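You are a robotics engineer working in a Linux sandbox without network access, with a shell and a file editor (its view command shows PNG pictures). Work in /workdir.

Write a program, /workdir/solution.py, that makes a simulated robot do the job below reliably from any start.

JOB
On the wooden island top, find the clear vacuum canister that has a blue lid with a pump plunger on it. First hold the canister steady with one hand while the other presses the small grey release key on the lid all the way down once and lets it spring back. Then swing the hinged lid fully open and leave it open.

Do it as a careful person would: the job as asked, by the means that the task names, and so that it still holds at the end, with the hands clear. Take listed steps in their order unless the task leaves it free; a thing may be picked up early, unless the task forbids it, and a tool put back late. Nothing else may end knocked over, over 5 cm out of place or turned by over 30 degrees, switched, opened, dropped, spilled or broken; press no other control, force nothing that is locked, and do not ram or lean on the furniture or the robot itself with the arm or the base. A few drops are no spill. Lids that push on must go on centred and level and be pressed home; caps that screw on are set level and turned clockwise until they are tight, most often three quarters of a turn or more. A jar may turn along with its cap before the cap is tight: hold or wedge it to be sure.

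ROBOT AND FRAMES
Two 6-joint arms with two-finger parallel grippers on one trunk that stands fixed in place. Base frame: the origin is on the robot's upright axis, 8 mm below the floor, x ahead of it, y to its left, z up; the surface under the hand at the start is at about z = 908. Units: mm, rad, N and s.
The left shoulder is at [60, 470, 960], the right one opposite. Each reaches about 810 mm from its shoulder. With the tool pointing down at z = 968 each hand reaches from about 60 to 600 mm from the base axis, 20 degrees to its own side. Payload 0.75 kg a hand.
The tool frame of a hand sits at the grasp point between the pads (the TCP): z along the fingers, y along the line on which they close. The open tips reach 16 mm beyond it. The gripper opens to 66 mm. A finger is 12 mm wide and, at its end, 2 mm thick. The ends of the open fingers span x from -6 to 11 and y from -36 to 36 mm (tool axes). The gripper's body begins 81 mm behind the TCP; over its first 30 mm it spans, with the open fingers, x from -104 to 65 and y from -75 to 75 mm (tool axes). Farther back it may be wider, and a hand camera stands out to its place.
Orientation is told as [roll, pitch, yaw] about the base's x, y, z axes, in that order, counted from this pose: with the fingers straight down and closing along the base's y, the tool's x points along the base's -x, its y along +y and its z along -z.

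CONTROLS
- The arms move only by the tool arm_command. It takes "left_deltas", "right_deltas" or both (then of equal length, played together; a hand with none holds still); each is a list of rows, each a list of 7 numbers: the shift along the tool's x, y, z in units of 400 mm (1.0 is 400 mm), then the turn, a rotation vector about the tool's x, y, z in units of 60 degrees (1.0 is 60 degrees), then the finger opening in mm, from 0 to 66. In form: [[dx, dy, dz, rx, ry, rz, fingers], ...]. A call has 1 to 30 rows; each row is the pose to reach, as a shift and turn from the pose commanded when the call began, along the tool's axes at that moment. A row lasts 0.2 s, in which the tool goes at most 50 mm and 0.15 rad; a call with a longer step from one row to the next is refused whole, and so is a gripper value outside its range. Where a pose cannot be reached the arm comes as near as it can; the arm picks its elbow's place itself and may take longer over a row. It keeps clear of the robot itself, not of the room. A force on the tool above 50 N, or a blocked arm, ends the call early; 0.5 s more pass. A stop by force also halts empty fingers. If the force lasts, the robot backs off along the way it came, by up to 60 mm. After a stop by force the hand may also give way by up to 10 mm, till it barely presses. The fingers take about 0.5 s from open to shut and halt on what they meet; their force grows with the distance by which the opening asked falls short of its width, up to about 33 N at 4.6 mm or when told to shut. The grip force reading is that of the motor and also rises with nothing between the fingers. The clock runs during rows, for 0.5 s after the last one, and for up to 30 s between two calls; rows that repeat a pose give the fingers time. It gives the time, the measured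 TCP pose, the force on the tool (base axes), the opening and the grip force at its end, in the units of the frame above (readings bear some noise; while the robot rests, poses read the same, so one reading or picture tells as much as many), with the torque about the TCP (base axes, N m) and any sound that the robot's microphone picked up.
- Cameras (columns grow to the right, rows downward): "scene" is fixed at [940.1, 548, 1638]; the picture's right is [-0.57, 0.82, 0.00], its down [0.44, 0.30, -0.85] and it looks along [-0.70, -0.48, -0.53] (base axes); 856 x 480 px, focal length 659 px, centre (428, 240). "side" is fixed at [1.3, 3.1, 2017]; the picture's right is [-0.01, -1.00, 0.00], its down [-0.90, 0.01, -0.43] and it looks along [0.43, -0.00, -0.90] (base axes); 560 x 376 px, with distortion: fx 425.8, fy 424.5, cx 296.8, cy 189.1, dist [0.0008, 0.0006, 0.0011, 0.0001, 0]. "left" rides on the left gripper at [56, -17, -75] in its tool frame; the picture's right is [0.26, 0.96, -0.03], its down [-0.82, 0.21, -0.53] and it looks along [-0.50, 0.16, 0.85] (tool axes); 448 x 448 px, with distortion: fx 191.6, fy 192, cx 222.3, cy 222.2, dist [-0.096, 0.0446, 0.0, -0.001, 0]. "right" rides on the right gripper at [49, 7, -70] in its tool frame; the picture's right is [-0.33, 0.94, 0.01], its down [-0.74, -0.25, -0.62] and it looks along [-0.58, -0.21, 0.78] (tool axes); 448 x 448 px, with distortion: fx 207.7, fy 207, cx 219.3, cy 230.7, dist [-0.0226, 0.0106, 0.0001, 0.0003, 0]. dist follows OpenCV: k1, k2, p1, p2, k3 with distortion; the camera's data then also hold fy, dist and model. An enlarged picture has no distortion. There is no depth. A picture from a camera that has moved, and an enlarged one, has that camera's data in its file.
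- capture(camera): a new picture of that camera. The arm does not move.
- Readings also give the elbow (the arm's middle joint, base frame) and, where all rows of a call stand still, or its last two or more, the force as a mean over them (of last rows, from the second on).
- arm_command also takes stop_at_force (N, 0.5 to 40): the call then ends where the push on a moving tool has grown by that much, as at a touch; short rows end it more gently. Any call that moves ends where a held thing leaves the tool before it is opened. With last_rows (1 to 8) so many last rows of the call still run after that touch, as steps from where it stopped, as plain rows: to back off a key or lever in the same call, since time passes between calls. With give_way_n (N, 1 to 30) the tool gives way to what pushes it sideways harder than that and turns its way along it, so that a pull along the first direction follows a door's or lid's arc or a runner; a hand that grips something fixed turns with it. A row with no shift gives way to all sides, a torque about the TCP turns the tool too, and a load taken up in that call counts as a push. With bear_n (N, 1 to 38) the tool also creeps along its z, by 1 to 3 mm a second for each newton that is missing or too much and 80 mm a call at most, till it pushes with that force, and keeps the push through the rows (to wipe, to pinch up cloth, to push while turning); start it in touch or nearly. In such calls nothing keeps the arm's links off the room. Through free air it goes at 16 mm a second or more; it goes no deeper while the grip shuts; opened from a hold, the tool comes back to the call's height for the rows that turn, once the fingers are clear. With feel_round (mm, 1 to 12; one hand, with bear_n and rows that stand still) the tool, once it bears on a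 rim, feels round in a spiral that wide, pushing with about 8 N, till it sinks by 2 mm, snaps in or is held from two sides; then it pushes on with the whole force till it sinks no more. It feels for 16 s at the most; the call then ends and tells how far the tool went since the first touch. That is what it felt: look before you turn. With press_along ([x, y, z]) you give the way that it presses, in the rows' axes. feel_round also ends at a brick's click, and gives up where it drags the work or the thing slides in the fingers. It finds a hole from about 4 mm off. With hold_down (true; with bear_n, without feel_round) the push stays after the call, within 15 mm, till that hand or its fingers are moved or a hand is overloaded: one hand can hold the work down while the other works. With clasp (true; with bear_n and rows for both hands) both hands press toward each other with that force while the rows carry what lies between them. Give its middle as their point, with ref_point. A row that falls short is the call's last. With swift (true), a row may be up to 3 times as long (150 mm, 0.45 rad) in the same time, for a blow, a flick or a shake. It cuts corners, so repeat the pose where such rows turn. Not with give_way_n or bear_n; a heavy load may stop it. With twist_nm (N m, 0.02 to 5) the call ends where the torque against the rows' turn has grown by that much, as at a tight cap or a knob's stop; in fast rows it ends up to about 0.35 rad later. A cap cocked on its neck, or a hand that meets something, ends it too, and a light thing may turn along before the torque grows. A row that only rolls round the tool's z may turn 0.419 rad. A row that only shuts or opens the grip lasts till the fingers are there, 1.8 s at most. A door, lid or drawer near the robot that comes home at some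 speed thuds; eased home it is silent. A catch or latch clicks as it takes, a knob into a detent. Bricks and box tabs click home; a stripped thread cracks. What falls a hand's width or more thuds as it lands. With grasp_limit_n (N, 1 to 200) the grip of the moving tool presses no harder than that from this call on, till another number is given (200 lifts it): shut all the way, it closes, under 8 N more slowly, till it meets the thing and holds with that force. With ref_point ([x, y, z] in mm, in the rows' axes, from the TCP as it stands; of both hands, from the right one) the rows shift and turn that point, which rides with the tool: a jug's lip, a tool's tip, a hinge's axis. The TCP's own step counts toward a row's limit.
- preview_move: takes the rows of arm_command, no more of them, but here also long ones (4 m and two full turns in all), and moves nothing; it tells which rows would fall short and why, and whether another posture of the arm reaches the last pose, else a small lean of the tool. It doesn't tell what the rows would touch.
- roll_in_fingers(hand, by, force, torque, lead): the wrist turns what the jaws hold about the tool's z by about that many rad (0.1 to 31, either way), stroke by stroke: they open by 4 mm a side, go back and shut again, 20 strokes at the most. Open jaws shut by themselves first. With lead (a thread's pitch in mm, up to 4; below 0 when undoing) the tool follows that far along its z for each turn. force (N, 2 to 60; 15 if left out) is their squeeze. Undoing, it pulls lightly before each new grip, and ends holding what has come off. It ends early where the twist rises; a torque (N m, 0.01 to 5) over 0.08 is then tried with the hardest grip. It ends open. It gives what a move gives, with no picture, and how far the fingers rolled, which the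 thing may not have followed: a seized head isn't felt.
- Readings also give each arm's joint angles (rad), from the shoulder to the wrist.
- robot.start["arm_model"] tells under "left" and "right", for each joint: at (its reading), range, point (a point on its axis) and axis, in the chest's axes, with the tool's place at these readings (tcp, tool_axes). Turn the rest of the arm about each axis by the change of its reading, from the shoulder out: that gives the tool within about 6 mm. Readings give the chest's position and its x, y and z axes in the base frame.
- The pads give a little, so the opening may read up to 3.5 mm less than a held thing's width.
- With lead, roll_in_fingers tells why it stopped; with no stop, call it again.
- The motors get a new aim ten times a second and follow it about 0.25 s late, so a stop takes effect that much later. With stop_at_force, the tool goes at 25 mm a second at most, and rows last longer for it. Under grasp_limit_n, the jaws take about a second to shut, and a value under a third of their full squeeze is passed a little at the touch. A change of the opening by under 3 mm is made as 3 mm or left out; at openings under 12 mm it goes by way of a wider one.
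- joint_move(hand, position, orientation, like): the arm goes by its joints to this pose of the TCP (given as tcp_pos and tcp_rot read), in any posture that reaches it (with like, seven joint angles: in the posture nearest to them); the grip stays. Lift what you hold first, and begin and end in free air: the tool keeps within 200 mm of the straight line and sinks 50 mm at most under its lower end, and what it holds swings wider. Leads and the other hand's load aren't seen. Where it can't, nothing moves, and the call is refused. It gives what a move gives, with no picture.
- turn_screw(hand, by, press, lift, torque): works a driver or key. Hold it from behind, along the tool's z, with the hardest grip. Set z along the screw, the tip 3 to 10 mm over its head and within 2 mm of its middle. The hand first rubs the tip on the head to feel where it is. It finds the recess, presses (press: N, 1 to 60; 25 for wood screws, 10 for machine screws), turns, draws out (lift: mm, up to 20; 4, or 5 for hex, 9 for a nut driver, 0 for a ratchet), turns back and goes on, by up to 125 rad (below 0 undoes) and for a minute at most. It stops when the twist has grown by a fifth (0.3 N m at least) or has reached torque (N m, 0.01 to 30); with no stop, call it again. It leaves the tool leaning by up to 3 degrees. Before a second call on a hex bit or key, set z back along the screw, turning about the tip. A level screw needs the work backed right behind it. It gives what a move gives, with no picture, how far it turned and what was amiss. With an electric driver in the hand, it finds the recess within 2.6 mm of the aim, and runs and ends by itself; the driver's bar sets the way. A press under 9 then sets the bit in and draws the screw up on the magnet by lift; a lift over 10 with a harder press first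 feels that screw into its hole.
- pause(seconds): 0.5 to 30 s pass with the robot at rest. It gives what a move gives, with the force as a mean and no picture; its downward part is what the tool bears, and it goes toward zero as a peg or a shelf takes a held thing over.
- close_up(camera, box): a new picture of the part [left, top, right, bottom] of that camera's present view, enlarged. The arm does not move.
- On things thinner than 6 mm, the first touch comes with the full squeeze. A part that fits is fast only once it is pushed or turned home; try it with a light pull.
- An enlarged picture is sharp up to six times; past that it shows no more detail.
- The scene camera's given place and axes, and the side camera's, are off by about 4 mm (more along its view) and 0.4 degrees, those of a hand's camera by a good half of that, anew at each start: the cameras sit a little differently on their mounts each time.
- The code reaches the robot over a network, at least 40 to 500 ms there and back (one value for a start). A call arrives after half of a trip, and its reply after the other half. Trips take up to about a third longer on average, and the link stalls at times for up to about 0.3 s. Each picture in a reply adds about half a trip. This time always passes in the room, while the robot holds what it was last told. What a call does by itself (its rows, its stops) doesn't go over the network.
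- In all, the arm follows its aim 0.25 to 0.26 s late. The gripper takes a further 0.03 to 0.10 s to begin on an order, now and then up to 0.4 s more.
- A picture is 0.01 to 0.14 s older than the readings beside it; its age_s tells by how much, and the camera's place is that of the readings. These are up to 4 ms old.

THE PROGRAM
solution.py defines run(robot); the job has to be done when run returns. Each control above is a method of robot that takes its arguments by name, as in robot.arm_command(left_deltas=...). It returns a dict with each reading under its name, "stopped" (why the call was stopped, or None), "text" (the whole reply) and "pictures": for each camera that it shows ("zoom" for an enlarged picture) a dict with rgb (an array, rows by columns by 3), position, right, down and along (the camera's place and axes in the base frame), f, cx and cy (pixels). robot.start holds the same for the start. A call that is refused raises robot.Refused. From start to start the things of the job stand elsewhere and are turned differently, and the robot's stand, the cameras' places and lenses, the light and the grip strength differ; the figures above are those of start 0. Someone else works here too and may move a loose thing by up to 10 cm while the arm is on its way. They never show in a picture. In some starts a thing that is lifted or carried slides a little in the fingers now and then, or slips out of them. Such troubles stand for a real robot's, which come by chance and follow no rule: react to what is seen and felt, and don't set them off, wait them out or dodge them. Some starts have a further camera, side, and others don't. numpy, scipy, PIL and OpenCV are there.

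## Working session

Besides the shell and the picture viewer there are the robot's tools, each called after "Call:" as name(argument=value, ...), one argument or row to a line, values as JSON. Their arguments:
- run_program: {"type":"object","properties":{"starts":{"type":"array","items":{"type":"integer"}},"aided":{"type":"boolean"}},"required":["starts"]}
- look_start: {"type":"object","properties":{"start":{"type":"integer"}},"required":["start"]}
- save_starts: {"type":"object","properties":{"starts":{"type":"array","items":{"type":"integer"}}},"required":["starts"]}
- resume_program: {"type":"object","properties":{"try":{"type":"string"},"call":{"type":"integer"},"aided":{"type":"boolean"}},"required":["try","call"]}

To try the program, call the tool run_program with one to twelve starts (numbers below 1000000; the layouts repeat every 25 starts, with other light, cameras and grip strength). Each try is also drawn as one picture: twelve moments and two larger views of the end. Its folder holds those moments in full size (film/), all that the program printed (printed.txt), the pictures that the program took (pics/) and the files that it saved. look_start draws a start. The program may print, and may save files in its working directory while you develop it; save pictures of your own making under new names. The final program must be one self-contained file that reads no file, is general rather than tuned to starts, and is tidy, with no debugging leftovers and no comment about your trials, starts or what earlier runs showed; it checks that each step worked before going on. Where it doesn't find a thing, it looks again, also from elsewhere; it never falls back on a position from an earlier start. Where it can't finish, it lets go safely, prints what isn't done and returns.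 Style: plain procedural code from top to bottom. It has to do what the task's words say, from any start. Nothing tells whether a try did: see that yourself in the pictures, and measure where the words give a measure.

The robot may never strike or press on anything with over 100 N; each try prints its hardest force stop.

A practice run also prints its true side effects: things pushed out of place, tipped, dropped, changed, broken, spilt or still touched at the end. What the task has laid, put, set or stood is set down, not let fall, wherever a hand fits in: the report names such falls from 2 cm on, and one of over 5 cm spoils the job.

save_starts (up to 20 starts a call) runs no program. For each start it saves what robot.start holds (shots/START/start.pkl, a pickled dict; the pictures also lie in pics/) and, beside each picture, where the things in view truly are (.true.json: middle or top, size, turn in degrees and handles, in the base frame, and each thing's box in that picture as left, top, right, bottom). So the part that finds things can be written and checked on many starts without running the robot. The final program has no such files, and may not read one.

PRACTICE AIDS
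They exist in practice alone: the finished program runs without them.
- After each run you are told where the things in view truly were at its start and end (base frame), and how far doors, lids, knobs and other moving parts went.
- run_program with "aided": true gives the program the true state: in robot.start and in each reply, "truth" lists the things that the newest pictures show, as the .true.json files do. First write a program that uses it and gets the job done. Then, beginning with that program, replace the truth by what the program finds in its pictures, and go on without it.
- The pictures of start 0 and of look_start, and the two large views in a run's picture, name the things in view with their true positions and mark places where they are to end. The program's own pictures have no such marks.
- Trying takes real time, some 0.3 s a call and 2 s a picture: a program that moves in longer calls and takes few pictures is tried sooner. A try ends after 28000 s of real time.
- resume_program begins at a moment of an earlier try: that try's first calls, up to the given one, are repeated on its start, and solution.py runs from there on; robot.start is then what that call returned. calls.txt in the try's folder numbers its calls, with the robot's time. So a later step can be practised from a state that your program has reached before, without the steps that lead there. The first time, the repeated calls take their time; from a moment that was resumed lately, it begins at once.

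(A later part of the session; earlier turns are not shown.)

```bash
cd /workdir && ls dev runs && wc -l dev/main.py && cat dev/main.py
```

```text
dev:
draw.py
e1.py
e2.py
e3.py
e4.py
e5.py
e6.py
e7.py
e8.py
e9.py
find.py
fits.py
lib0.py
main.py
main_v1.py
meas.py
show.py
summ.py
t1.py
t2.py
t3.py
t4.py
tplan.py
trace.py
vis.py

runs:
003_start2
003_start21
003_start3
003_start5
004_start0
004_start5
004_start8
005_start2
006_start0
007_start13
007_start17
007_start8
008_start8
009_start8
010_start0
010_start13
010_start17
010_start2
010_start3
010_start5
011_start0
012_start0
013_start13
013_start5
014_start3
015_start0
015_start13
015_start5
015_start8
016_start0
016_start1
016_start13
016_start4
016_start6
016_start7
016_start8
016_start9
017_start8
684 dev/main.py
"""Hold the vacuum canister, press its release key once, then swing its lid fully open.

Lengths are in mm, angles in degrees and poses are 4 x 4 matrices. The canister's frame sits
under its middle on the table: x along the hinge, y toward the hinge, z up.
"""
from itertools import product

import cv2
import numpy as np
from numpy.linalg import inv, norm
from scipy.spatial.transform import Rotation

HANDS = ('left', 'right')
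UPPER_ARM, FOREARM, WRIST_TO_TCP = 305.8, 300, 199.7
FINGERS_DOWN = np.diag([-1., 1., -1.])
TIP_X, TIP_Z, TIP_HALF_WIDTH = 3.5, 16, 5

TABLE_ABOUT = 905
LID_BOTTOM, LID_TOP, WALL_Y, LIP_Y = 80, 92, -65, -79
HINGE_AT = (0, 66.5, 86)
KEY_TOP = (50, -40, 97.5)
AJAR, FULLY_OPEN = 1.3, 100

HOLD_OPENING, WIDE = 56, 66
RUN_UP = 38
MOST_FORCE = 42
OTHER, BLUE, HIDDEN = 0, 1, 2


def require(condition, trouble):
    if not condition:
        raise RuntimeError(trouble)


# ---------------------------------------------------------------- geometry

def pose(rotation, position):
    matrix = np.eye(4)
    matrix[:3, :3], matrix[:3, 3] = rotation, position
    return matrix


def shift(x, y, z):
    return pose(np.eye(3), (x, y, z))


def turn(axes, angles):
    return pose(Rotation.from_euler(axes, angles, degrees=True).as_matrix(), 0)


def apply(matrix, points):
    return np.asarray(points, float) @ matrix[:3, :3].T + matrix[:3, 3]


def turn_between(a, b):
    return Rotation.from_matrix(a[:3, :3].T @ b[:3, :3]).as_rotvec(degrees=True)


def swung(angle):
    """The lid's pose in the canister's frame when it is open by this angle."""
    return shift(*HINGE_AT) @ turn('x', -angle) @ inv(shift(*HINGE_AT))


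def lattice(xs, ys, zs):
    return np.array(list(product(xs, ys, zs)), float)


def drum(radius, heights):
    return np.array([[radius * np.cos(a), radius * np.sin(a), z] for a in np.arange(24) * np.pi / 12 for z in heights])


def rounded(points, radius):
    ball = lattice(*[np.linspace(-1, 1, 5)] * 3)
    ball = ball[np.abs(ball).max(1) == 1]
    return (points[:, None] + radius * ball / norm(ball, axis=1, keepdims=True)).reshape(-1, 3)


LID_PARTS = {
    'plate': (rounded(lattice((-71, 71), (-75, 61), (84, 88)), 4), BLUE),
    'key': (lattice((39, 61), (-49, -31), (93, 97.3)), OTHER),
    'barrel': (drum(15.7, (92, 152)), OTHER),
    'rod': (drum(8, (152, 200)), HIDDEN),
    'knob': (np.vstack([drum(19, (202.5, 207.5)), drum(17, (200, 210))]), BLUE),
}

# Finger roots, rail, the two camera housings and the wrist, in the tool frame.
HAND_BODY = np.vstack([
    lattice((-27, 0, 31), np.linspace(-54, 54, 7), (-50,)),
    lattice((-26, -4, 18), np.linspace(-75, 75, 9), (-72, -97)),
    lattice((45, 66), (-26, 0, 26), (-66, -90)),
    lattice((-110, -85, -60), (-22, 0, 22), (-95, -135)),
    lattice((-35, -8, 20), (-26, 0, 26), np.linspace(-110, -210, 5)),
])


# ---------------------------------------------------------------- pictures

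def prepare(picture):
    """The picture as an ideal pinhole view, with maps of its absolute and relative blueness."""
    view = dict(picture)
    rgb = picture['rgb']
    view['seen'] = np.ones(rgb.shape[:2], np.uint8)
    if picture.get('dist') is not None:
        f, cx, cy = picture['f'], picture['cx'], picture['cy']
        lens = np.array([[f, 0, cx], [0, picture.get('fy', f), cy], [0, 0, 1]])
        ideal = np.array([[f, 0, cx], [0, f, cy], [0, 0, 1]])
        maps = cv2.initUndistortRectifyMap(lens, np.float64(picture['dist']), None, ideal, rgb.shape[1::-1], cv2.CV_32F)
        rgb = cv2.remap(rgb, *maps, cv2.INTER_LINEAR, borderMode=cv2.BORDER_REPLICATE)
        view['seen'] = cv2.remap(view['seen'], *maps, cv2.INTER_NEAREST)
    red, green, blue = cv2.split(cv2.GaussianBlur(np.float32(rgb), (0, 0), 0.8))
    view['rgb'] = rgb
    view['tint'] = blue - 0.7 * red - 0.3 * green
    view['hue'] = view['tint'] / (blue + 25)
    return view


def blue_mask(view, level):
    return np.clip((view['hue'] - float(level)) / 0.08 + 0.5, 0, 1)


def project(view, points):
    rays = np.asarray(points) - view['position']
    depth = np.maximum(rays @ view['along'], 3)
    return np.stack([view['cx'] + view['f'] * (rays @ view['right']) / depth,
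                     view['cy'] + view['f'] * (rays @ view['down']) / depth], -1)


def sample(image, pixels, how=cv2.INTER_LINEAR, outside=0):
    grid = np.float32(pixels).reshape(len(pixels), -1, 2)
    return cv2.remap(image, grid, None, how, borderValue=outside).reshape(pixels.shape[:-1])


def paint(image, pixels, value):
    cv2.fillPoly(image, [np.int32(np.clip(pixels, -8000, 8000) * 8)], value, shift=3)


def outline(eye, cloud, spacing=2.5):
    """Evenly spaced points round the silhouette of a convex cloud."""
    rays = cloud - eye
    axes = np.linalg.svd(rays.mean(0)[None])[2]
    flat = rays @ axes[1:].T / np.maximum(np.abs(rays @ axes[0]), 1)[:, None]
    ring = cloud[cv2.convexHull(np.float32(flat * 1000), returnPoints=False)[:, 0]]
    ring = np.vstack([ring, ring[0]])
    along = np.r_[0, np.cumsum(norm(np.diff(ring, axis=0), axis=1))]
    stops = np.arange(0, along[-1], spacing)
    return np.column_stack([np.interp(stops, along, column) for column in ring.T])


def hide_fingers(view, tool, opening):
    """Mark the part of a hand's own picture that its fingers cover."""
    inner = opening / 2
    blade = np.vstack([lattice((-4, 10), (inner - 2, inner + 4), (18,)),
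                       lattice((-25, 25), (inner, inner + 26), (-38,))])
    root = lattice((-27, 33), (inner, inner + 28), (-38, -62))
    for side, cloud in product((-1, 1), (blade, root)):
        paint(view['seen'], project(view, outline(view['position'], apply(tool, cloud * [1, side, 1]))), 0)


def expect(view, lid):
    """How the lid would look at this pose: where it is blue, and points and outward normals on that area's border."""
    eye = apply(inv(lid), view['position'])
    names = sorted(LID_PARTS, key=lambda name: -norm(LID_PARTS[name][0].mean(0) - eye))
    names.remove('plate')
    names.insert(0 if eye[2] > LID_TOP else len(names), 'plate')
    labels = np.zeros(view['seen'].shape, np.uint8)
    points, normals = [], []
    for name in names:
        cloud, label = LID_PARTS[name]
        ring = outline(eye, cloud, 3 if name == 'plate' else 2)
        pixels = project(view, apply(lid, ring))
        paint(labels, pixels, label)
        tangent = np.roll(pixels, -1, 0) - np.roll(pixels, 1, 0)
        points.append(ring)
        normals.append(tangent[:, ::-1] * [1, -1] / (norm(tangent, axis=1, keepdims=True) + 1e-9))
    labels[view['seen'] == 0] = HIDDEN
    points, normals = np.vstack(points), np.vstack(normals)
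    pixels = project(view, apply(lid, points))
    before, after = (sample(labels, pixels + d * normals, cv2.INTER_NEAREST, HIDDEN).astype(int) for d in (-2, 2))
    border = before + after == BLUE
    return labels == BLUE, points[border], (normals * (before - after)[:, None])[border]


def border_offsets(view, image, least_drop, pixels, normals, reach):
    """How far along each normal the blue really ends, and whether it does so clearly."""
    half = max(2, reach // 3)
    steps = np.arange(-reach - half, reach + half + 1)
    lines = pixels[:, None] + steps[None, :, None] * normals[:, None]
    drop = cv2.filter2D(sample(image, lines), -1, np.r_[np.ones(half), 0, -np.ones(half)][None] / half)
    drop *= cv2.erode(sample(view['seen'], lines, cv2.INTER_NEAREST), np.ones((1, 2 * half + 1)))
    drop = drop[:, half:-half]
    best = np.argmax(drop[:, 1:-1] * (1 - 0.4 * (steps[half + 1:-half - 1] / reach) ** 2), 1) + 1
    low, top, high = (drop[np.arange(len(best)), best + d] for d in (-1, 0, 1))
    fraction = np.clip((high - low) / np.maximum(2 * (2 * top - low - high), 1e-6), -1, 1)
    return best - reach + fraction, (top > least_drop) & (low > 0) & (high > 0)


def nudge(centre, amounts):
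    return centre @ pose(Rotation.from_rotvec(amounts[3:], degrees=True).as_matrix(), amounts[:3]) @ inv(centre)


def fit_lid(view, guess, centre, spread):
    """Shift and turn the guess about a centre, by about the spread, till its blue borders lie on the picture's.

    Gives the pose and the share of the borders that match.
    """
    area, points, _ = expect(view, guess)
    if len(points) < 40:
        return guess, 0
    blue = blue_mask(view, np.clip(0.45 * np.percentile(view['hue'][area], 65) - 0.02, 0, 0.2))
    amounts = np.zeros(6)
    for reach in (40, 30, 20, 14, 9, 6, 4, 4, 4):
        lid = nudge(centre, amounts) @ guess
        area, points, normals = expect(view, lid)
        if len(points) < 40:
            return guess, 0
        pixels = project(view, apply(lid, points))
        image, least_drop = (blue, 0.3) if reach > 6 else (view['tint'], 6)
        offsets, clear = border_offsets(view, image, least_drop, pixels, normals, reach)
        moved = [project(view, apply(nudge(centre, amounts + d) @ guess, points)) for d in np.eye(6) * 0.01]
        slopes = ((moved - pixels) * normals).sum(2).T / 0.01
        firmness = (0.8 * reach / np.array(spread)) ** 2
        step = np.zeros(6)
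        for width in np.geomspace(reach, reach / 6, 8):
            weighted = slopes.T * clear / (1 + ((offsets - slopes @ step) / width) ** 2) ** 2
            step = np.linalg.solve(weighted @ slopes + np.diag(firmness), weighted @ offsets - firmness * amounts)
        amounts += step
    slack = np.clip(view['f'] / norm(apply(lid, points) - view['position'], axis=1), 1.3, 3)
    matching = np.mean(clear & (np.abs(offsets - slopes @ step) < slack))
    return nudge(centre, amounts) @ guess, matching * min(1, blue[area].mean() / 0.7)


def blue_squares(view):
    """The likeliest poses of a lid-sized blue square over the work top."""
    cell = 5
    grid = np.stack(np.meshgrid(np.arange(150, 850, cell), np.arange(-550, 550, cell), [TABLE_ABOUT + LID_TOP]), -1)
    grid = grid[:, :, 0]
    plan = sample((blue_mask(view, 0) + blue_mask(view, 0.14)) * view['seen'] / 2, project(view, grid))
    across, ahead = np.mgrid[-135:136:cell, -135:136:cell]
    yaws = np.arange(0, 90, 7.5)
    matches = []
    for c, s in zip(np.cos(np.radians(yaws)), np.sin(np.radians(yaws))):
        size = np.maximum(np.abs(c * ahead + s * across), np.abs(c * across - s * ahead))
        inside, around = size < 73, (size > 78) & (size < 98)
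        matches.append(cv2.filter2D(plan, -1, inside / inside.sum() - around / around.sum()))
    match, yaw = np.max(matches, 0), yaws[np.argmax(matches, 0)]
    squares = []
    while len(squares) < 3 and match.max() > 0.25:
        best = np.unravel_index(match.argmax(), match.shape)
        squares.append(shift(*grid[best][:2], TABLE_ABOUT) @ turn('z', yaw[best]))
        match[norm(grid - grid[best], axis=2) < 120] = 0
    return squares


# ---------------------------------------------------------------- looking

def look(rig, camera):
    view = prepare(rig['robot'].capture(camera=camera)['pictures'][camera])
    if camera in HANDS:
        hide_fingers(view, reading(rig, camera), rig['now'][camera + '_opening'])
    return view


def look_closely(rig, camera, point, radius):
    """An enlarged view from a fixed camera of what lies round a point."""
    whole = rig['robot'].start['pictures'][camera]
    size = np.array(whole['rgb'].shape[1::-1])
    half = np.minimum(whole['f'] * radius / norm(point - whole['position']) * size / size[1], size / 2)
    middle = np.clip(project(whole, point), half, size - half)
    box = [int(edge) for edge in (*(middle - half), *(middle + half))]
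    return prepare(rig['robot'].close_up(camera=camera, box=box)['pictures']['zoom'])


def search(rig, camera):
    """The shut canister's pose as one camera sees it, and how well it matches."""
    whole = look(rig, camera)
    best = (None, 0)
    for square in blue_squares(whole):
        if camera in HANDS:
            view, spread = whole, (30, 30, 30, 5, 5, 10)
        else:
            view, spread = look_closely(rig, camera, apply(square, (0, 0, 115)), 140), (20, 20, 20, 0.4, 0.4, 10)
        fits = [fit_lid(view, square @ turn('z', quarter) @ shift(0, 7, 0), square @ shift(0, 0, LID_TOP), spread)
                for quarter in (0, 90, 180, 270)]
        best = max(fits + [best], key=lambda fit: fit[1])
        if best[1] > 0.6:
            break
    return best


def upright(lid):
    """The pose of the canister standing level under a lid, and the lid's opening angle."""
    canister = shift(*apply(lid, HINGE_AT)) @ turn('z', np.degrees(np.arctan2(lid[1, 0], lid[0, 0])))
    return canister @ inv(shift(*HINGE_AT)), -turn_between(canister, lid)[0]


def spot(rig, cameras):
    """The shut canister's pose from whichever of these cameras sees it best, or None."""
    lid, match = max((search(rig, camera) for camera in cameras), key=lambda fit: fit[1])
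    return upright(lid)[0] if match > 0.6 else None


def sight(rig, hand, lid):
    """Learn from a hand's own picture of the lid how far the hand truly is from its reading."""
    seen, match = fit_lid(look(rig, hand), reading(rig, hand) @ inv(actual(rig, hand)) @ lid,
                          reading(rig, hand), (8, 8, 8, 4, 4, 4))
    if match > 0.5:
        rig['error'][hand] = inv(reading(rig, hand)) @ lid @ inv(seen) @ reading(rig, hand)
    return match > 0.5


def measure_lid(rig, canister, angles):
    """The canister's pose and the lid's angle by the fixed cameras, trying these angles first; None if unclear."""
    fits = []
    for camera in rig['fixed']:
        view = look_closely(rig, camera, apply(canister, (0, 60, 130)), 190)
        fits += [fit_lid(view, canister @ swung(angle), canister @ shift(*HINGE_AT), (15, 15, 10, 15, 0.4, 6))
                 for angle in angles]
    lid, match = max(fits, key=lambda fit: fit[1])
    return upright(lid) if match > 0.5 else None


# ---------------------------------------------------------------- arm kinematics

def forearm_frame(waist, radius, height):
    """The forearm's frame at the wrist, seen from the shoulder, with the elbow up."""
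    span = np.hypot(radius, height)
    spread = np.arccos(np.clip((span ** 2 + FOREARM ** 2 - UPPER_ARM ** 2) / (2 * span * FOREARM), -1, 1))
    dip = np.degrees(spread - np.arctan2(height, radius))
    return turn('z', waist) @ shift(radius, 0, height) @ turn('y', 90 + dip)


def posture(rig, hand, tool):
    """Waist angle, the wrist's radius and height, forearm roll, wrist bend and tool spin for a tool pose."""
< truncated lines 402-443 >
...ance(by_lid, (-17, -17, LID_TOP), (17, 17, 210)).min()), 30, 12)


def awkwardness(rig, hand, canister, tool, angle=0):
    """The cost of a tool pose in the canister's frame: joint limits, a straight wrist and tight spots."""
    _, radius, height, roll, bend, spin = posture(rig, hand, canister @ tool)
    beyond = apply(canister @ tool, HAND_BODY)[:, 0].max() - canister[0, 3]
    return (over(np.hypot(radius, height), 520, 590) + over(bend, 38, 17) + over(bend, 70, 112)
            + over(abs(roll), 70, 150) + over(abs(spin), 100, 155) + crowding(tool, angle) + over(beyond, 0, 170))


def blindness(rig, hand, tool):
    """The share of the lid's landmarks that the hand's camera misses from a tool pose in the canister's frame."""
    view, mount = rig['eyes'][hand]
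    marks = np.vstack([lattice((-75, 0, 75), (LIP_Y, 0, 65), (LID_TOP,)), KEY_TOP, (0, 0, 205)])
    return 1 - sample(view['seen'], project(view, apply(mount @ inv(tool), marks)), cv2.INTER_NEAREST).mean()


def stand_off(tool):
    return shift(0, 0, 45) @ tool @ shift(0, 0, -65)


def astride(slope, lean, flip, opening):
    """A tool pose with the lower fingertip at the origin, pointing along y, the jaws square to an edge along x."""
    return (turn('x', -90 - slope) @ turn('y', lean) @ shift(0, -opening / 2, 0) @ turn('z', flip)
            @ shift(-TIP_X, 0, -TIP_Z))


def hold_poses():
    """Poses with one fingertip on the lid and the other just off the canister's wall, each with its own cost."""
    for (side, wall), along, slope, lean, flip in product(((180, 65), (90, 75), (-90, 75)), (-42, -20, 20, 42),
                                                          (35, 45, 55), range(-45, 46, 15), (0, 180)):
        height = LID_TOP - HOLD_OPENING * np.cos(np.radians(slope))
        tool = turn('z', side) @ shift(along, -wall - 7, height) @ astride(slope, lean, flip, HOLD_OPENING)
        to_key = norm(apply(tool, (0, 0, TIP_Z))[:2] - KEY_TOP[:2])
        yield over(abs(lean), 0, 60) + over(abs(slope - 50), 0, 30) + over(to_key, 100, 60), tool


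def fingertip_on(point):
    """Poses with the lowest corner of the shut fingertips on a point, each with its own cost."""
    for heading, dip, spin in product(range(0, 360, 15), (35, 45, 55, 65, 75), range(-90, 91, 30)):
        tool = turn('ZYZ', (heading, 90 + dip, spin))
        corner = TIP_X + TIP_HALF_WIDTH * np.clip(-tool[2, 0] / 0.2, -1, 1)
        yield 1.3 * over(dip, 75, 35), shift(*point) @ tool @ shift(-corner, 0, -TIP_Z)


def pin_poses():
    """Poses that bear on the lid beside its hinge and leave it room to rise, each with its own cost."""
    for along in (-48, 48):
        for cost, tool in fingertip_on((along, 54, LID_TOP)):
            yield cost + crowding(tool, 25), tool


def lift_ways():
    """The ways to set the lower finger under the lid's lip, each with its own cost."""
    for along, slope, lean, flip in product((-45, 0, 45), (15, 25, 35), range(-60, 61, 15), (0, 180)):
        yield over(abs(lean), 10, 65) + over(slope, 20, 40) + over(abs(along), 0, 90), (along, slope, lean, flip, 0, 0)


def lift_pose(way, angle):
    """The tool pose in the canister's frame at which the lower finger carries the lid's lip at this angle."""
    along, slope, lean, flip, levelling, swivel = way
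    share = np.clip(angle / FULLY_OPEN, 0, 1)
    tucked = (WALL_Y - LIP_Y - 1.5 - TIP_HALF_WIDTH * abs(np.sin(np.radians(lean)))) / np.cos(np.radians(slope))
    depth = np.interp(angle, (30, 70), (tucked, 26))
    slope -= levelling * share
    lip = apply(swung(angle), (along, LIP_Y, LID_BOTTOM))
    tip = lip + apply(turn('x', -max(slope, angle)), (0, depth, 0))
    return shift(*tip) @ astride(slope, lean + swivel * share, flip, WIDE)


def lip_poses():
    """Poses under the shut lid's lip with room for a run-up, each with its own cost."""
    for cost, way in lift_ways():
        yield cost + crowding(shift(0, 0, -RUN_UP) @ lift_pose(way, 0)), lift_pose(way, 0)


def ranked(rig, hand, canister, poses):
    """The poses that suit a hand best, cheapest first."""
    rough = sorted(((cost + awkwardness(rig, hand, canister, tool), tool) for cost, tool in poses), key=lambda c: c[0])
    return sorted(((cost + awkwardness(rig, hand, canister, stand_off(tool))
                    + 2 * blindness(rig, hand, stand_off(tool)) + blindness(rig, hand, shift(0, 0, 15) @ tool), tool)
                   for cost, tool in rough[:50]), key=lambda c: c[0])[:15]


def plan_pair(rig, canister, holding_poses, working_poses):
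    """Which hand holds and which works, and their tool poses in the canister's frame."""
    plans = []
    for holder, worker in (HANDS, HANDS[::-1]):
        for (hold_cost, hold), (work_cost, work) in product(ranked(rig, holder, canister, holding_poses),
                                                            ranked(rig, worker, canister, working_poses)):
            swept = np.vstack([apply(work, HAND_BODY), apply(stand_off(work), HAND_BODY)])
            gap = norm(swept[:, None] - apply(hold, HAND_BODY), axis=2).min()
            plans.append((hold_cost + work_cost + over(gap, 90, 50), holder, hold, worker, work))
    return min(plans, key=lambda plan: plan[0])


def plan_lift(rig, canister, angle):
    """Which hand swings the lid open from this angle, and the way it does so."""
    plans = []
    for hand, (cost, way) in product(HANDS, lift_ways()):
        first = lift_pose(way, angle)
        cost += awkwardness(rig, hand, canister, shift(0, -15, -14) @ first, angle)
        if cost < 10:
            cost += (awkwardness(rig, hand, canister, stand_off(first), angle)
                     + 3 * blindness(rig, hand, inv(swung(angle)) @ stand_off(first)))
        plans.append((cost, hand, way))
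    whole = []
    for (cost, hand, way), levelling, swivel in product(sorted(plans)[:30], (-15, 0, 15), (-20, 0, 20)):
        way = (*way[:4], levelling, swivel)
        swing = max(awkwardness(rig, hand, canister, lift_pose(way, later), later) for later in (25, 50, 75, 106))
        whole.append((cost + 2 * swing + over(abs(swivel) + abs(levelling), 0, 70), hand, way))
    return min(whole)


# ---------------------------------------------------------------- moving

def send(rig, hand, steps, grasp_limit_n=200, swift=False):
    """One arm call. The steps are poses relative to the tool's present one."""
    rows = [[*map(float, step[:3, 3] / 400), *map(float, turn_between(np.eye(4), step) / 60), rig['opening'][hand]]
            for step in steps]
    rig['now'] = rig['robot'].arm_command(**{hand + '_deltas': rows}, grasp_limit_n=grasp_limit_n, swift=swift)
    rig['clicked'] |= 'click' in str(rig['now'].get('heard'))


def follow(rig, hand, waypoints, stride=30):
    """Take the tool through true poses, in straight lines."""
    path = [reading(rig, hand)]
    for waypoint in waypoints:
        start, goal = path[-1], waypoint @ inv(rig['error'][hand])
        travel, twist = goal[:3, 3] - start[:3, 3], turn_between(start, goal)
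        count = int(max(norm(travel) / stride, norm(twist) / 7.5)) + 1
        path += [pose(start[:3, :3] @ Rotation.from_rotvec(twist * share, degrees=True).as_matrix(),
                      start[:3, 3] + travel * share) for share in np.arange(1, count + 1) / count]
    for first in range(0, len(path) - 1, 30):
        send(rig, hand, [inv(path[first]) @ step for step in path[first + 1:first + 31]])


def move_by(rig, hand, travel):
    """Shift the tool's command along the base axes; gives how far the tool really went."""
    before = reading(rig, hand)
    count = min(int(norm(travel) / 4) + 1, 10)
    send(rig, hand, [inv(before) @ shift(*np.multiply(travel, row / count)) @ before for row in range(1, count + 1)])
    return reading(rig, hand)[:3, 3] - before[:3, 3]


def miss(rig, hand, goal):
    return goal[:3, 3] - actual(rig, hand)[:3, 3]


def settle(rig, hand, goal, sideways=2, upward=4):
    """Go to a true pose and correct for the soft joints till the tool is there."""
    follow(rig, hand, [goal], stride=15)
    for _ in range(10):
        off = miss(rig, hand, goal)
        if norm(off[:2]) < sideways and abs(off[2]) < upward:
            break
        move_by(rig, hand, off)


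def rise(rig, hand, height, step):
    """Raise the command in steps till the tool itself has risen by this much."""
    for _ in range(120 // step):
        height -= move_by(rig, hand, (0, 0, step))[2]
        if height < 0:
            break


def touch_down(rig, hand, goal):
    """Lower a hand onto a true pose till it bears lightly on what is there."""
    rig['bearing'].add(hand)
    lag = 0
    for _ in range(30):
        off = miss(rig, hand, goal)
        if lag > 4 or off[2] > 7:
            break
        went = move_by(rig, hand, (*off[:2] * (lag < 1.5), -3))
        lag = max(0, lag + 3 + went[2]) if miss(rig, hand, goal)[2] > -7 else 0
    require(lag > 4, f'the {hand} hand felt nothing where the lid should be')


def bear_down(rig, hand, depth, till_click=False):
    """Press harder by lowering the command up to this far; gives how far it was lowered."""
    lowered = 0
    while lowered < depth and norm(rig['now'][hand + '_ft_force']) < MOST_FORCE and not (till_click and rig['clicked']):
        move_by(rig, hand, (0, 0, -4))
        lowered += 4
    return lowered


def swing_arm(rig, hand, goal):
    """Go to a far pose joint by joint, turning at the waist while the arm is drawn in and high."""
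    start, end = posture(rig, hand, actual(rig, hand)), posture(rig, hand, goal)
    inner, outer = sorted((start, end), key=lambda joints: joints[1])
    corner = np.r_[outer[0], 0.75 * inner[1:3] + 0.25 * outer[1:3], (inner[3:] + outer[3:]) / 2]
    legs = np.vstack([np.linspace(start, corner, 7)[1:], np.linspace(corner, end, 7)[1:]])
    follow(rig, hand, [tool_at(rig, hand, joints) for joints in legs], stride=40)


def come_near(rig, hand, opening, lid, tool, near):
    """Bring a hand to a pose near its working pose, correcting it by its own camera on the way."""
    rig['opening'][hand] = opening
    rig['out'].append(hand)
    swing_arm(rig, hand, stand_off(tool))
    settle(rig, hand, stand_off(tool), 8, 12)
    for _ in range(2):
        require(sight(rig, hand, lid), f'the {hand} hand does not see the lid where it was')
        settle(rig, hand, near)


def clear_hands(rig):
    """Let go and take the hands back to where they started, the last one out first."""
    while rig['out']:
        hand = rig['out'].pop()
        if hand in rig['bearing']:
            rig['bearing'].remove(hand)
            rise(rig, hand, 8, 20)
        back = actual(rig, hand) @ shift(0, 0, -30)
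        follow(rig, hand, [back, shift(0, 0, 45) @ back @ shift(0, 0, -35)], stride=20)
        swing_arm(rig, hand, rig['home'][hand] @ rig['error'][hand])


# ---------------------------------------------------------------- the job

def take_hold(rig, hand, canister, tool):
    """Bear on the lid with one finger and close the other on the canister's wall."""
    come_near(rig, hand, HOLD_OPENING, canister, tool, shift(0, 0, 14) @ tool)
    touch_down(rig, hand, tool)
    bear_down(rig, hand, 8)
    rig['opening'][hand] = 0
    send(rig, hand, [np.eye(4)] * 8, grasp_limit_n=9)
    rig['opening'][hand] = WIDE
    require(rig['now'][hand + '_opening'] > 20, f'the {hand} hand has no hold of the canister')


def press_key(rig, hand, canister, tool):
    """Press the key down to its stop. It clicks half way, so the push is doubled from there."""
    come_near(rig, hand, 0, canister, tool, shift(0, 0, 18) @ tool)
    rig['clicked'] = False
    touch_down(rig, hand, tool)
    depth = bear_down(rig, hand, 70, till_click=True)
    require(rig['clicked'], 'the release key did not click')
    rig['released'] = True
    bear_down(rig, hand, depth + 16)


def release(rig, canister):
    _, holder, hold, presser, press = plan_pair(rig, canister, list(hold_poses()), list(fingertip_on(KEY_TOP)))
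    take_hold(rig, holder, canister, canister @ hold)
    press_key(rig, presser, canister, canister @ press)


def reach_under_lip(rig, hand, canister, angle, tool):
    """Set the lower finger a little under the pose, in the canister's frame, at which it carries the lip."""
    gap = shift(*apply(turn('x', -angle), (0, 0, -14)))
    come_near(rig, hand, WIDE, canister @ swung(angle), canister @ tool, canister @ shift(0, -30, -5) @ tool)
    settle(rig, hand, canister @ shift(0, -8, 0) @ gap @ tool)


def unlatch(rig, canister):
    _, holder, pin, hand, tool = plan_pair(rig, canister, list(pin_poses()), list(lip_poses()))
    come_near(rig, holder, 0, canister, canister @ pin, canister @ shift(0, 0, 18) @ pin)
    touch_down(rig, holder, canister @ pin)
    bear_down(rig, holder, 52)
    reach_under_lip(rig, hand, canister, 0, tool)
    for kick in (0, 70, 100, 125, 149):
        settle(rig, hand, canister @ shift(0, 0, -RUN_UP if kick else -12) @ tool, 1.5)
        _log('stroke', kick)
        if kick:
            rise(rig, hand, 2, 4)
            before = reading(rig, hand)
            send(rig, hand, [inv(before) @ shift(0, 0, z) @ before for z in (kick, 72 - 0.3 * kick)], swift=True)
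        else:
            rise(rig, hand, miss(rig, hand, canister @ tool)[2] + 10, 5)
        _log('result', kick, _L[-1])
        if [t for t in rig['now']['truth'] if t['name'] == 'vacuum canister lid'][0]['now'] > 2: break
    settle(rig, hand, canister @ shift(0, 0, -12) @ tool, 4)


def swing_open(rig, canister, angle):
    _, hand, way = plan_lift(rig, canister, angle)
    reach_under_lip(rig, hand, canister, angle, lift_pose(way, angle))
    settle(rig, hand, canister @ lift_pose(way, angle - 3), 1.5)
    for wider in np.linspace(angle, FULLY_OPEN + 4, int((FULLY_OPEN - angle) / 4) + 3):
        follow(rig, hand, [canister @ lift_pose(way, wider)], stride=8)
    settle(rig, hand, canister @ lift_pose(way, 85), 10, 10)


def set_up(robot):
    """What the program keeps track of: the newest readings, and each hand's aim, error and fixed data."""
    start = robot.start
    rig = {'robot': robot, 'now': start, 'clicked': False, 'released': False, 'out': [], 'bearing': set(),
           'fixed': [camera for camera in ('scene', 'side') if camera in start['pictures']],
           'opening': {}, 'error': {}, 'shoulder': {}, 'home': {}, 'eyes': {}}
    for hand in HANDS:
        rig['opening'][hand], rig['error'][hand], rig['home'][hand] = WIDE, np.eye(4), reading(rig, hand)
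        rig['shoulder'][hand] = np.add(start['chest position'], start['arm_model'][hand]['point'][1])
        view = prepare(start['pictures'][hand])
        hide_fingers(view, reading(rig, hand), 30)
        rig['eyes'][hand] = view, reading(rig, hand)
    return rig


def run(robot):
    rig = set_up(robot)
    canister = spot(rig, rig['fixed'])
    measure_lid(rig, canister, (0,))
    unlatch(rig, canister)
    clear_hands(rig)
    measure_lid(rig, canister, (0,))
```

```bash
cd /workdir && cat dev/trace.py && cat dev/e9.py
```

```text
# ---- development tracing
import pickle, sys
np.set_printoptions(suppress=True, linewidth=250)
_L = []; _V = []; _S = {}
def _log(*a): _L.append(' '.join(map(str, a)))
_send = send
def send(rig, hand, steps, **o):
    try: return _send(rig, hand, steps, **o)
    finally:
        r = rig['now']; t = {x['name']: x for x in r.get('truth') or []}; c = t.get('vacuum canister', {})
        f = sys._getframe(1); names = []
        while f and f.f_code.co_name != 'run': names.append(f.f_code.co_name); f = f.f_back
        tips = ''
        if 'can' in _S:
            w = r[hand + '_opening'] / 2
            P = apply(inv(_S['can']) @ actual(rig, hand), [[TIP_X, w, 16], [TIP_X, -w, 16]]); P = P[np.argsort(P[:, 2])]
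            tips = ' '.join(str(np.round(p, 1)) for p in (P if w > 2 else P[:1]))
        ex = {k: r[k] for k in r if not any(s in k for s in ('tcp_', 'ft_force', 'mean force', 'gripper_force', 'torque', 'opening', 'joint', 'elbow', 'chest', 'clock', 'text', 'truth', 'pictures')) and r[k]}
        _log(r['clock'], hand[0], '<'.join(n[:6] for n in names[:3]), len(steps), tips, 'F', np.round(r[hand + '_ft_force']).astype(int), 'op', r[hand + '_opening'], r[hand + '_gripper_force'],
             *(['key', t.get('vacuum release key', {}).get('now'), 'lid', t.get('vacuum canister lid', {}).get('now'), c.get('centre'), c.get('yaw'), c.get('tilt')] if t else []), ex or '')
_fit = fit_lid
def fit_lid(view, guess, centre, spread):
    out = _fit(view, guess, centre, spread)
    if _V and _V[-1]['id'] is view:
        if out[1] > _V[-1]['score']: _V[-1].update(lid=out[0], score=out[1], guess=guess, centre=centre)
    else:
        if _V: _V[-1]['id'] = None
        _V.append(dict(id=view, view={k: v for k, v in view.items() if k not in ('tint', 'hue')}, lid=out[0], score=out[1], guess=guess, centre=centre, spread=spread, line=len(_L)))
    return out
_sight = sight
def sight(rig, hand, lid, *a):
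    out = _sight(rig, hand, lid, *a); E = rig['error'][hand]
    _log('  sight', hand, out, round(_V[-1]['score'], 2), 'E', np.round(reading(rig, hand)[:3, :3] @ E[:3, 3], 1), np.round(turn_between(np.eye(4), E), 1))
    return out
def _wrap(name):
    f = globals()[name]
    def g(*a, **k):
        out = f(*a, **k)
        show = lambda o: (np.round(o[:3, 3], 1), round(float(np.degrees(np.arctan2(o[1, 0], o[0, 0]))), 1)) if getattr(o, 'shape', 0) == (4, 4) else round(float(o), 2) if isinstance(o, float) else o
        _log('##', name, [show(o) for o in out] if isinstance(out, tuple) else show(out), [round(float(v['score']), 2) for v in _V[-2:]])
        if name.startswith('plan'): _S['can'] = a[1]
        return out
    globals()[name] = g
for _n in ('spot', 'plan_pair', 'plan_lift', 'measure_lid'): _wrap(_n)
_run = run
def run(robot):
    if 'scene' not in robot.start['pictures'] or 'left' not in robot.start['pictures']:
        for c in ('scene', 'side', 'left', 'right'): robot.start['pictures'].update(robot.capture(camera=c)['pictures'])
    robot.start.setdefault('arm_model', {'left': {'point': [0, [60, 470, 0]]}, 'right': {'point': [0, [60, -470, 0]]}})
    try: _run(robot)
    finally:
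        open('trace.txt', 'w').write('\n'.join(_L) + '\n')
        if _V: _V[-1]['id'] = None
        pickle.dump(_V, open('fits.pkl', 'wb'))

PRY_OPENING = 40


def pry_pose(along, slope, side, roll):
    """The tool pose with one fingertip on the front wall and the other, beside it, just under the lip."""
    height = 58 - PRY_OPENING * np.sin(np.radians(roll))
    return (shift(along, WALL_Y, height) @ turn('YZX', (side * roll, side * 5, -90 - slope))
            @ shift(-side * (PRY_OPENING / 2 + 1), 0, 0) @ turn('z', -90) @ shift(-TIP_X - TIP_HALF_WIDTH, 0, -TIP_Z))


def run(robot):
    rig = set_up(robot)
    canister = spot(rig, rig['fixed'])
    plans = []
    for along in (-40, 0, 40):
        braces = [(over(-t[2, 2], 0.5, 0.85) + over(t[1, 2], -0.7, 0), t) for c, t in fingertip_on((along, 78, 68))]
        pries = [(over(slope, 28, 42), pry_pose(along, slope, side, roll)) for slope, side, roll in product((32, 38), (-1, 1), (5, 20))
                 if abs(along - side * PRY_OPENING) < 60]
        plans.append((*plan_pair(rig, canister, braces, pries), along))
    _, holder, brace, hand, tool, along = min(plans, key=lambda p: p[0])
    side = np.sign(along - apply(tool, (TIP_X, 0, TIP_Z))[0])
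    _log('plan', along, side, np.round(tool[:3, :3].T, 2).tolist(), np.round(brace[:3, 2], 2))
    come_near(rig, holder, 0, canister, canister @ brace, canister @ shift(0, 10, 15) @ brace)
    settle(rig, holder, canister @ brace)
    settle(rig, holder, canister @ shift(0, -7, 0) @ brace)
    come_near(rig, hand, PRY_OPENING, canister, canister @ tool, canister @ shift(0, -25, 8) @ tool)
    settle(rig, hand, canister @ shift(0, -10, 0) @ tool, 2, 2)
    settle(rig, hand, canister @ shift(0, -2, 0) @ tool, 2, 2)
    inward = {holder: -canister[:3, 1], hand: canister[:3, 1]}
    gone = {holder: 0, hand: 0}
    for _ in range(50):
        h = min(gone, key=gone.get)
        gone[h] += move_by(rig, h, 4 * inward[h]) @ inward[h] + 1
        push = [-np.dot(rig['now'][h + '_ft_force'], inward[h]) for h in (holder, hand)]
        _log('   push', np.round(push))
        if min(push) > 27 or max(norm(rig['now'][h + '_ft_force']) for h in HANDS) > 40: break
    for _ in range(9):
        before = reading(rig, hand)
        tips = apply(before, [[8.5, s * PRY_OPENING / 2, 16] for s in (-1, 1)])
        pivot = pose(canister[:3, :3], tips[np.argmax(side * tips @ canister[:3, 0])])
        send(rig, hand, [inv(before) @ pivot @ shift(0, 0, 4 * k) @ turn('y', side * 5 * k) @ inv(pivot) @ before for k in (0.5, 1)])
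        _log('   B', np.round(apply(inv(canister) @ actual(rig, holder), (TIP_X, 0, 16)), 1), [np.round(canister[:3, :3].T @ rig['now'][h + '_ft_force']) for h in (holder, hand)], np.round(canister[:3, :3].T @ rig['now'][hand + '_wrist_torque'], 2))
    look_closely(rig, 'scene', apply(canister, (0, 0, 80)), 130)
```

```bash
cd /workdir && sed -n 300,365p dev/main.py
```

```text
def sight(rig, hand, lid):
    """Learn from a hand's own picture of the lid how far the hand truly is from its reading."""
    seen, match = fit_lid(look(rig, hand), reading(rig, hand) @ inv(actual(rig, hand)) @ lid,
                          reading(rig, hand), (8, 8, 8, 4, 4, 4))
    if match > 0.5:
        rig['error'][hand] = inv(reading(rig, hand)) @ lid @ inv(seen) @ reading(rig, hand)
    return match > 0.5


def measure_lid(rig, canister, angles):
    """The canister's pose and the lid's angle by the fixed cameras, trying these angles first; None if unclear."""
    fits = []
    for camera in rig['fixed']:
        view = look_closely(rig, camera, apply(canister, (0, 60, 130)), 190)
        fits += [fit_lid(view, canister @ swung(angle), canister @ shift(*HINGE_AT), (15, 15, 10, 15, 0.4, 6))
                 for angle in angles]
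    lid, match = max(fits, key=lambda fit: fit[1])
    return upright(lid) if match > 0.5 else None


# ---------------------------------------------------------------- arm kinematics

def forearm_frame(waist, radius, height):
    """The forearm's frame at the wrist, seen from the shoulder, with the elbow up."""
    span = np.hypot(radius, height)
    spread = np.arccos(np.clip((span ** 2 + FOREARM ** 2 - UPPER_ARM ** 2) / (2 * span * FOREARM), -1, 1))
    dip = np.degrees(spread - np.arctan2(height, radius))
    return turn('z', waist) @ shift(radius, 0, height) @ turn('y', 90 + dip)


def posture(rig, hand, tool):
    """Waist angle, the wrist's radius and height, forearm roll, wrist bend and tool spin for a tool pose."""
    x, y, height = apply(tool, (0, 0, -WRIST_TO_TCP)) - rig['shoulder'][hand]
    arm = np.degrees(np.arctan2(y, x)), np.hypot(x, y), height
    wrist = forearm_frame(*arm)[:3, :3].T @ tool[:3, :3]
    angles = (np.arctan2(wrist[1, 2], wrist[0, 2]), np.arccos(np.clip(wrist[2, 2], -1, 1)),
              np.arctan2(wrist[2, 1], -wrist[2, 0]))
    return np.r_[arm, np.degrees(angles)]


def tool_at(rig, hand, joints):
    return shift(*rig['shoulder'][hand]) @ forearm_frame(*joints[:3]) @ turn('ZYZ', joints[3:]) @ shift(0, 0, WRIST_TO_TCP)


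def reading(rig, hand):
    rotation = Rotation.from_euler('xyz', rig['now'][hand + '_tcp_rot']).as_matrix()
    return pose(rotation @ FINGERS_DOWN, rig['now'][hand + '_tcp_pos'])


def actual(rig, hand):
    return reading(rig, hand) @ rig['error'][hand]


# ---------------------------------------------------------------- planning

def over(value, easy, limit):
    """A cost that begins past the easy value, is 1 at the limit and soars beyond it."""
    share = max(0, (value - easy) / (limit - easy))
    return share ** 2 + 30 * max(0, share - 1)


def box_distance(points, low, high):
    outside = np.maximum(low - points, points - high)
    return norm(np.maximum(outside, 0), axis=1) + np.minimum(outside.max(1), 0)
```

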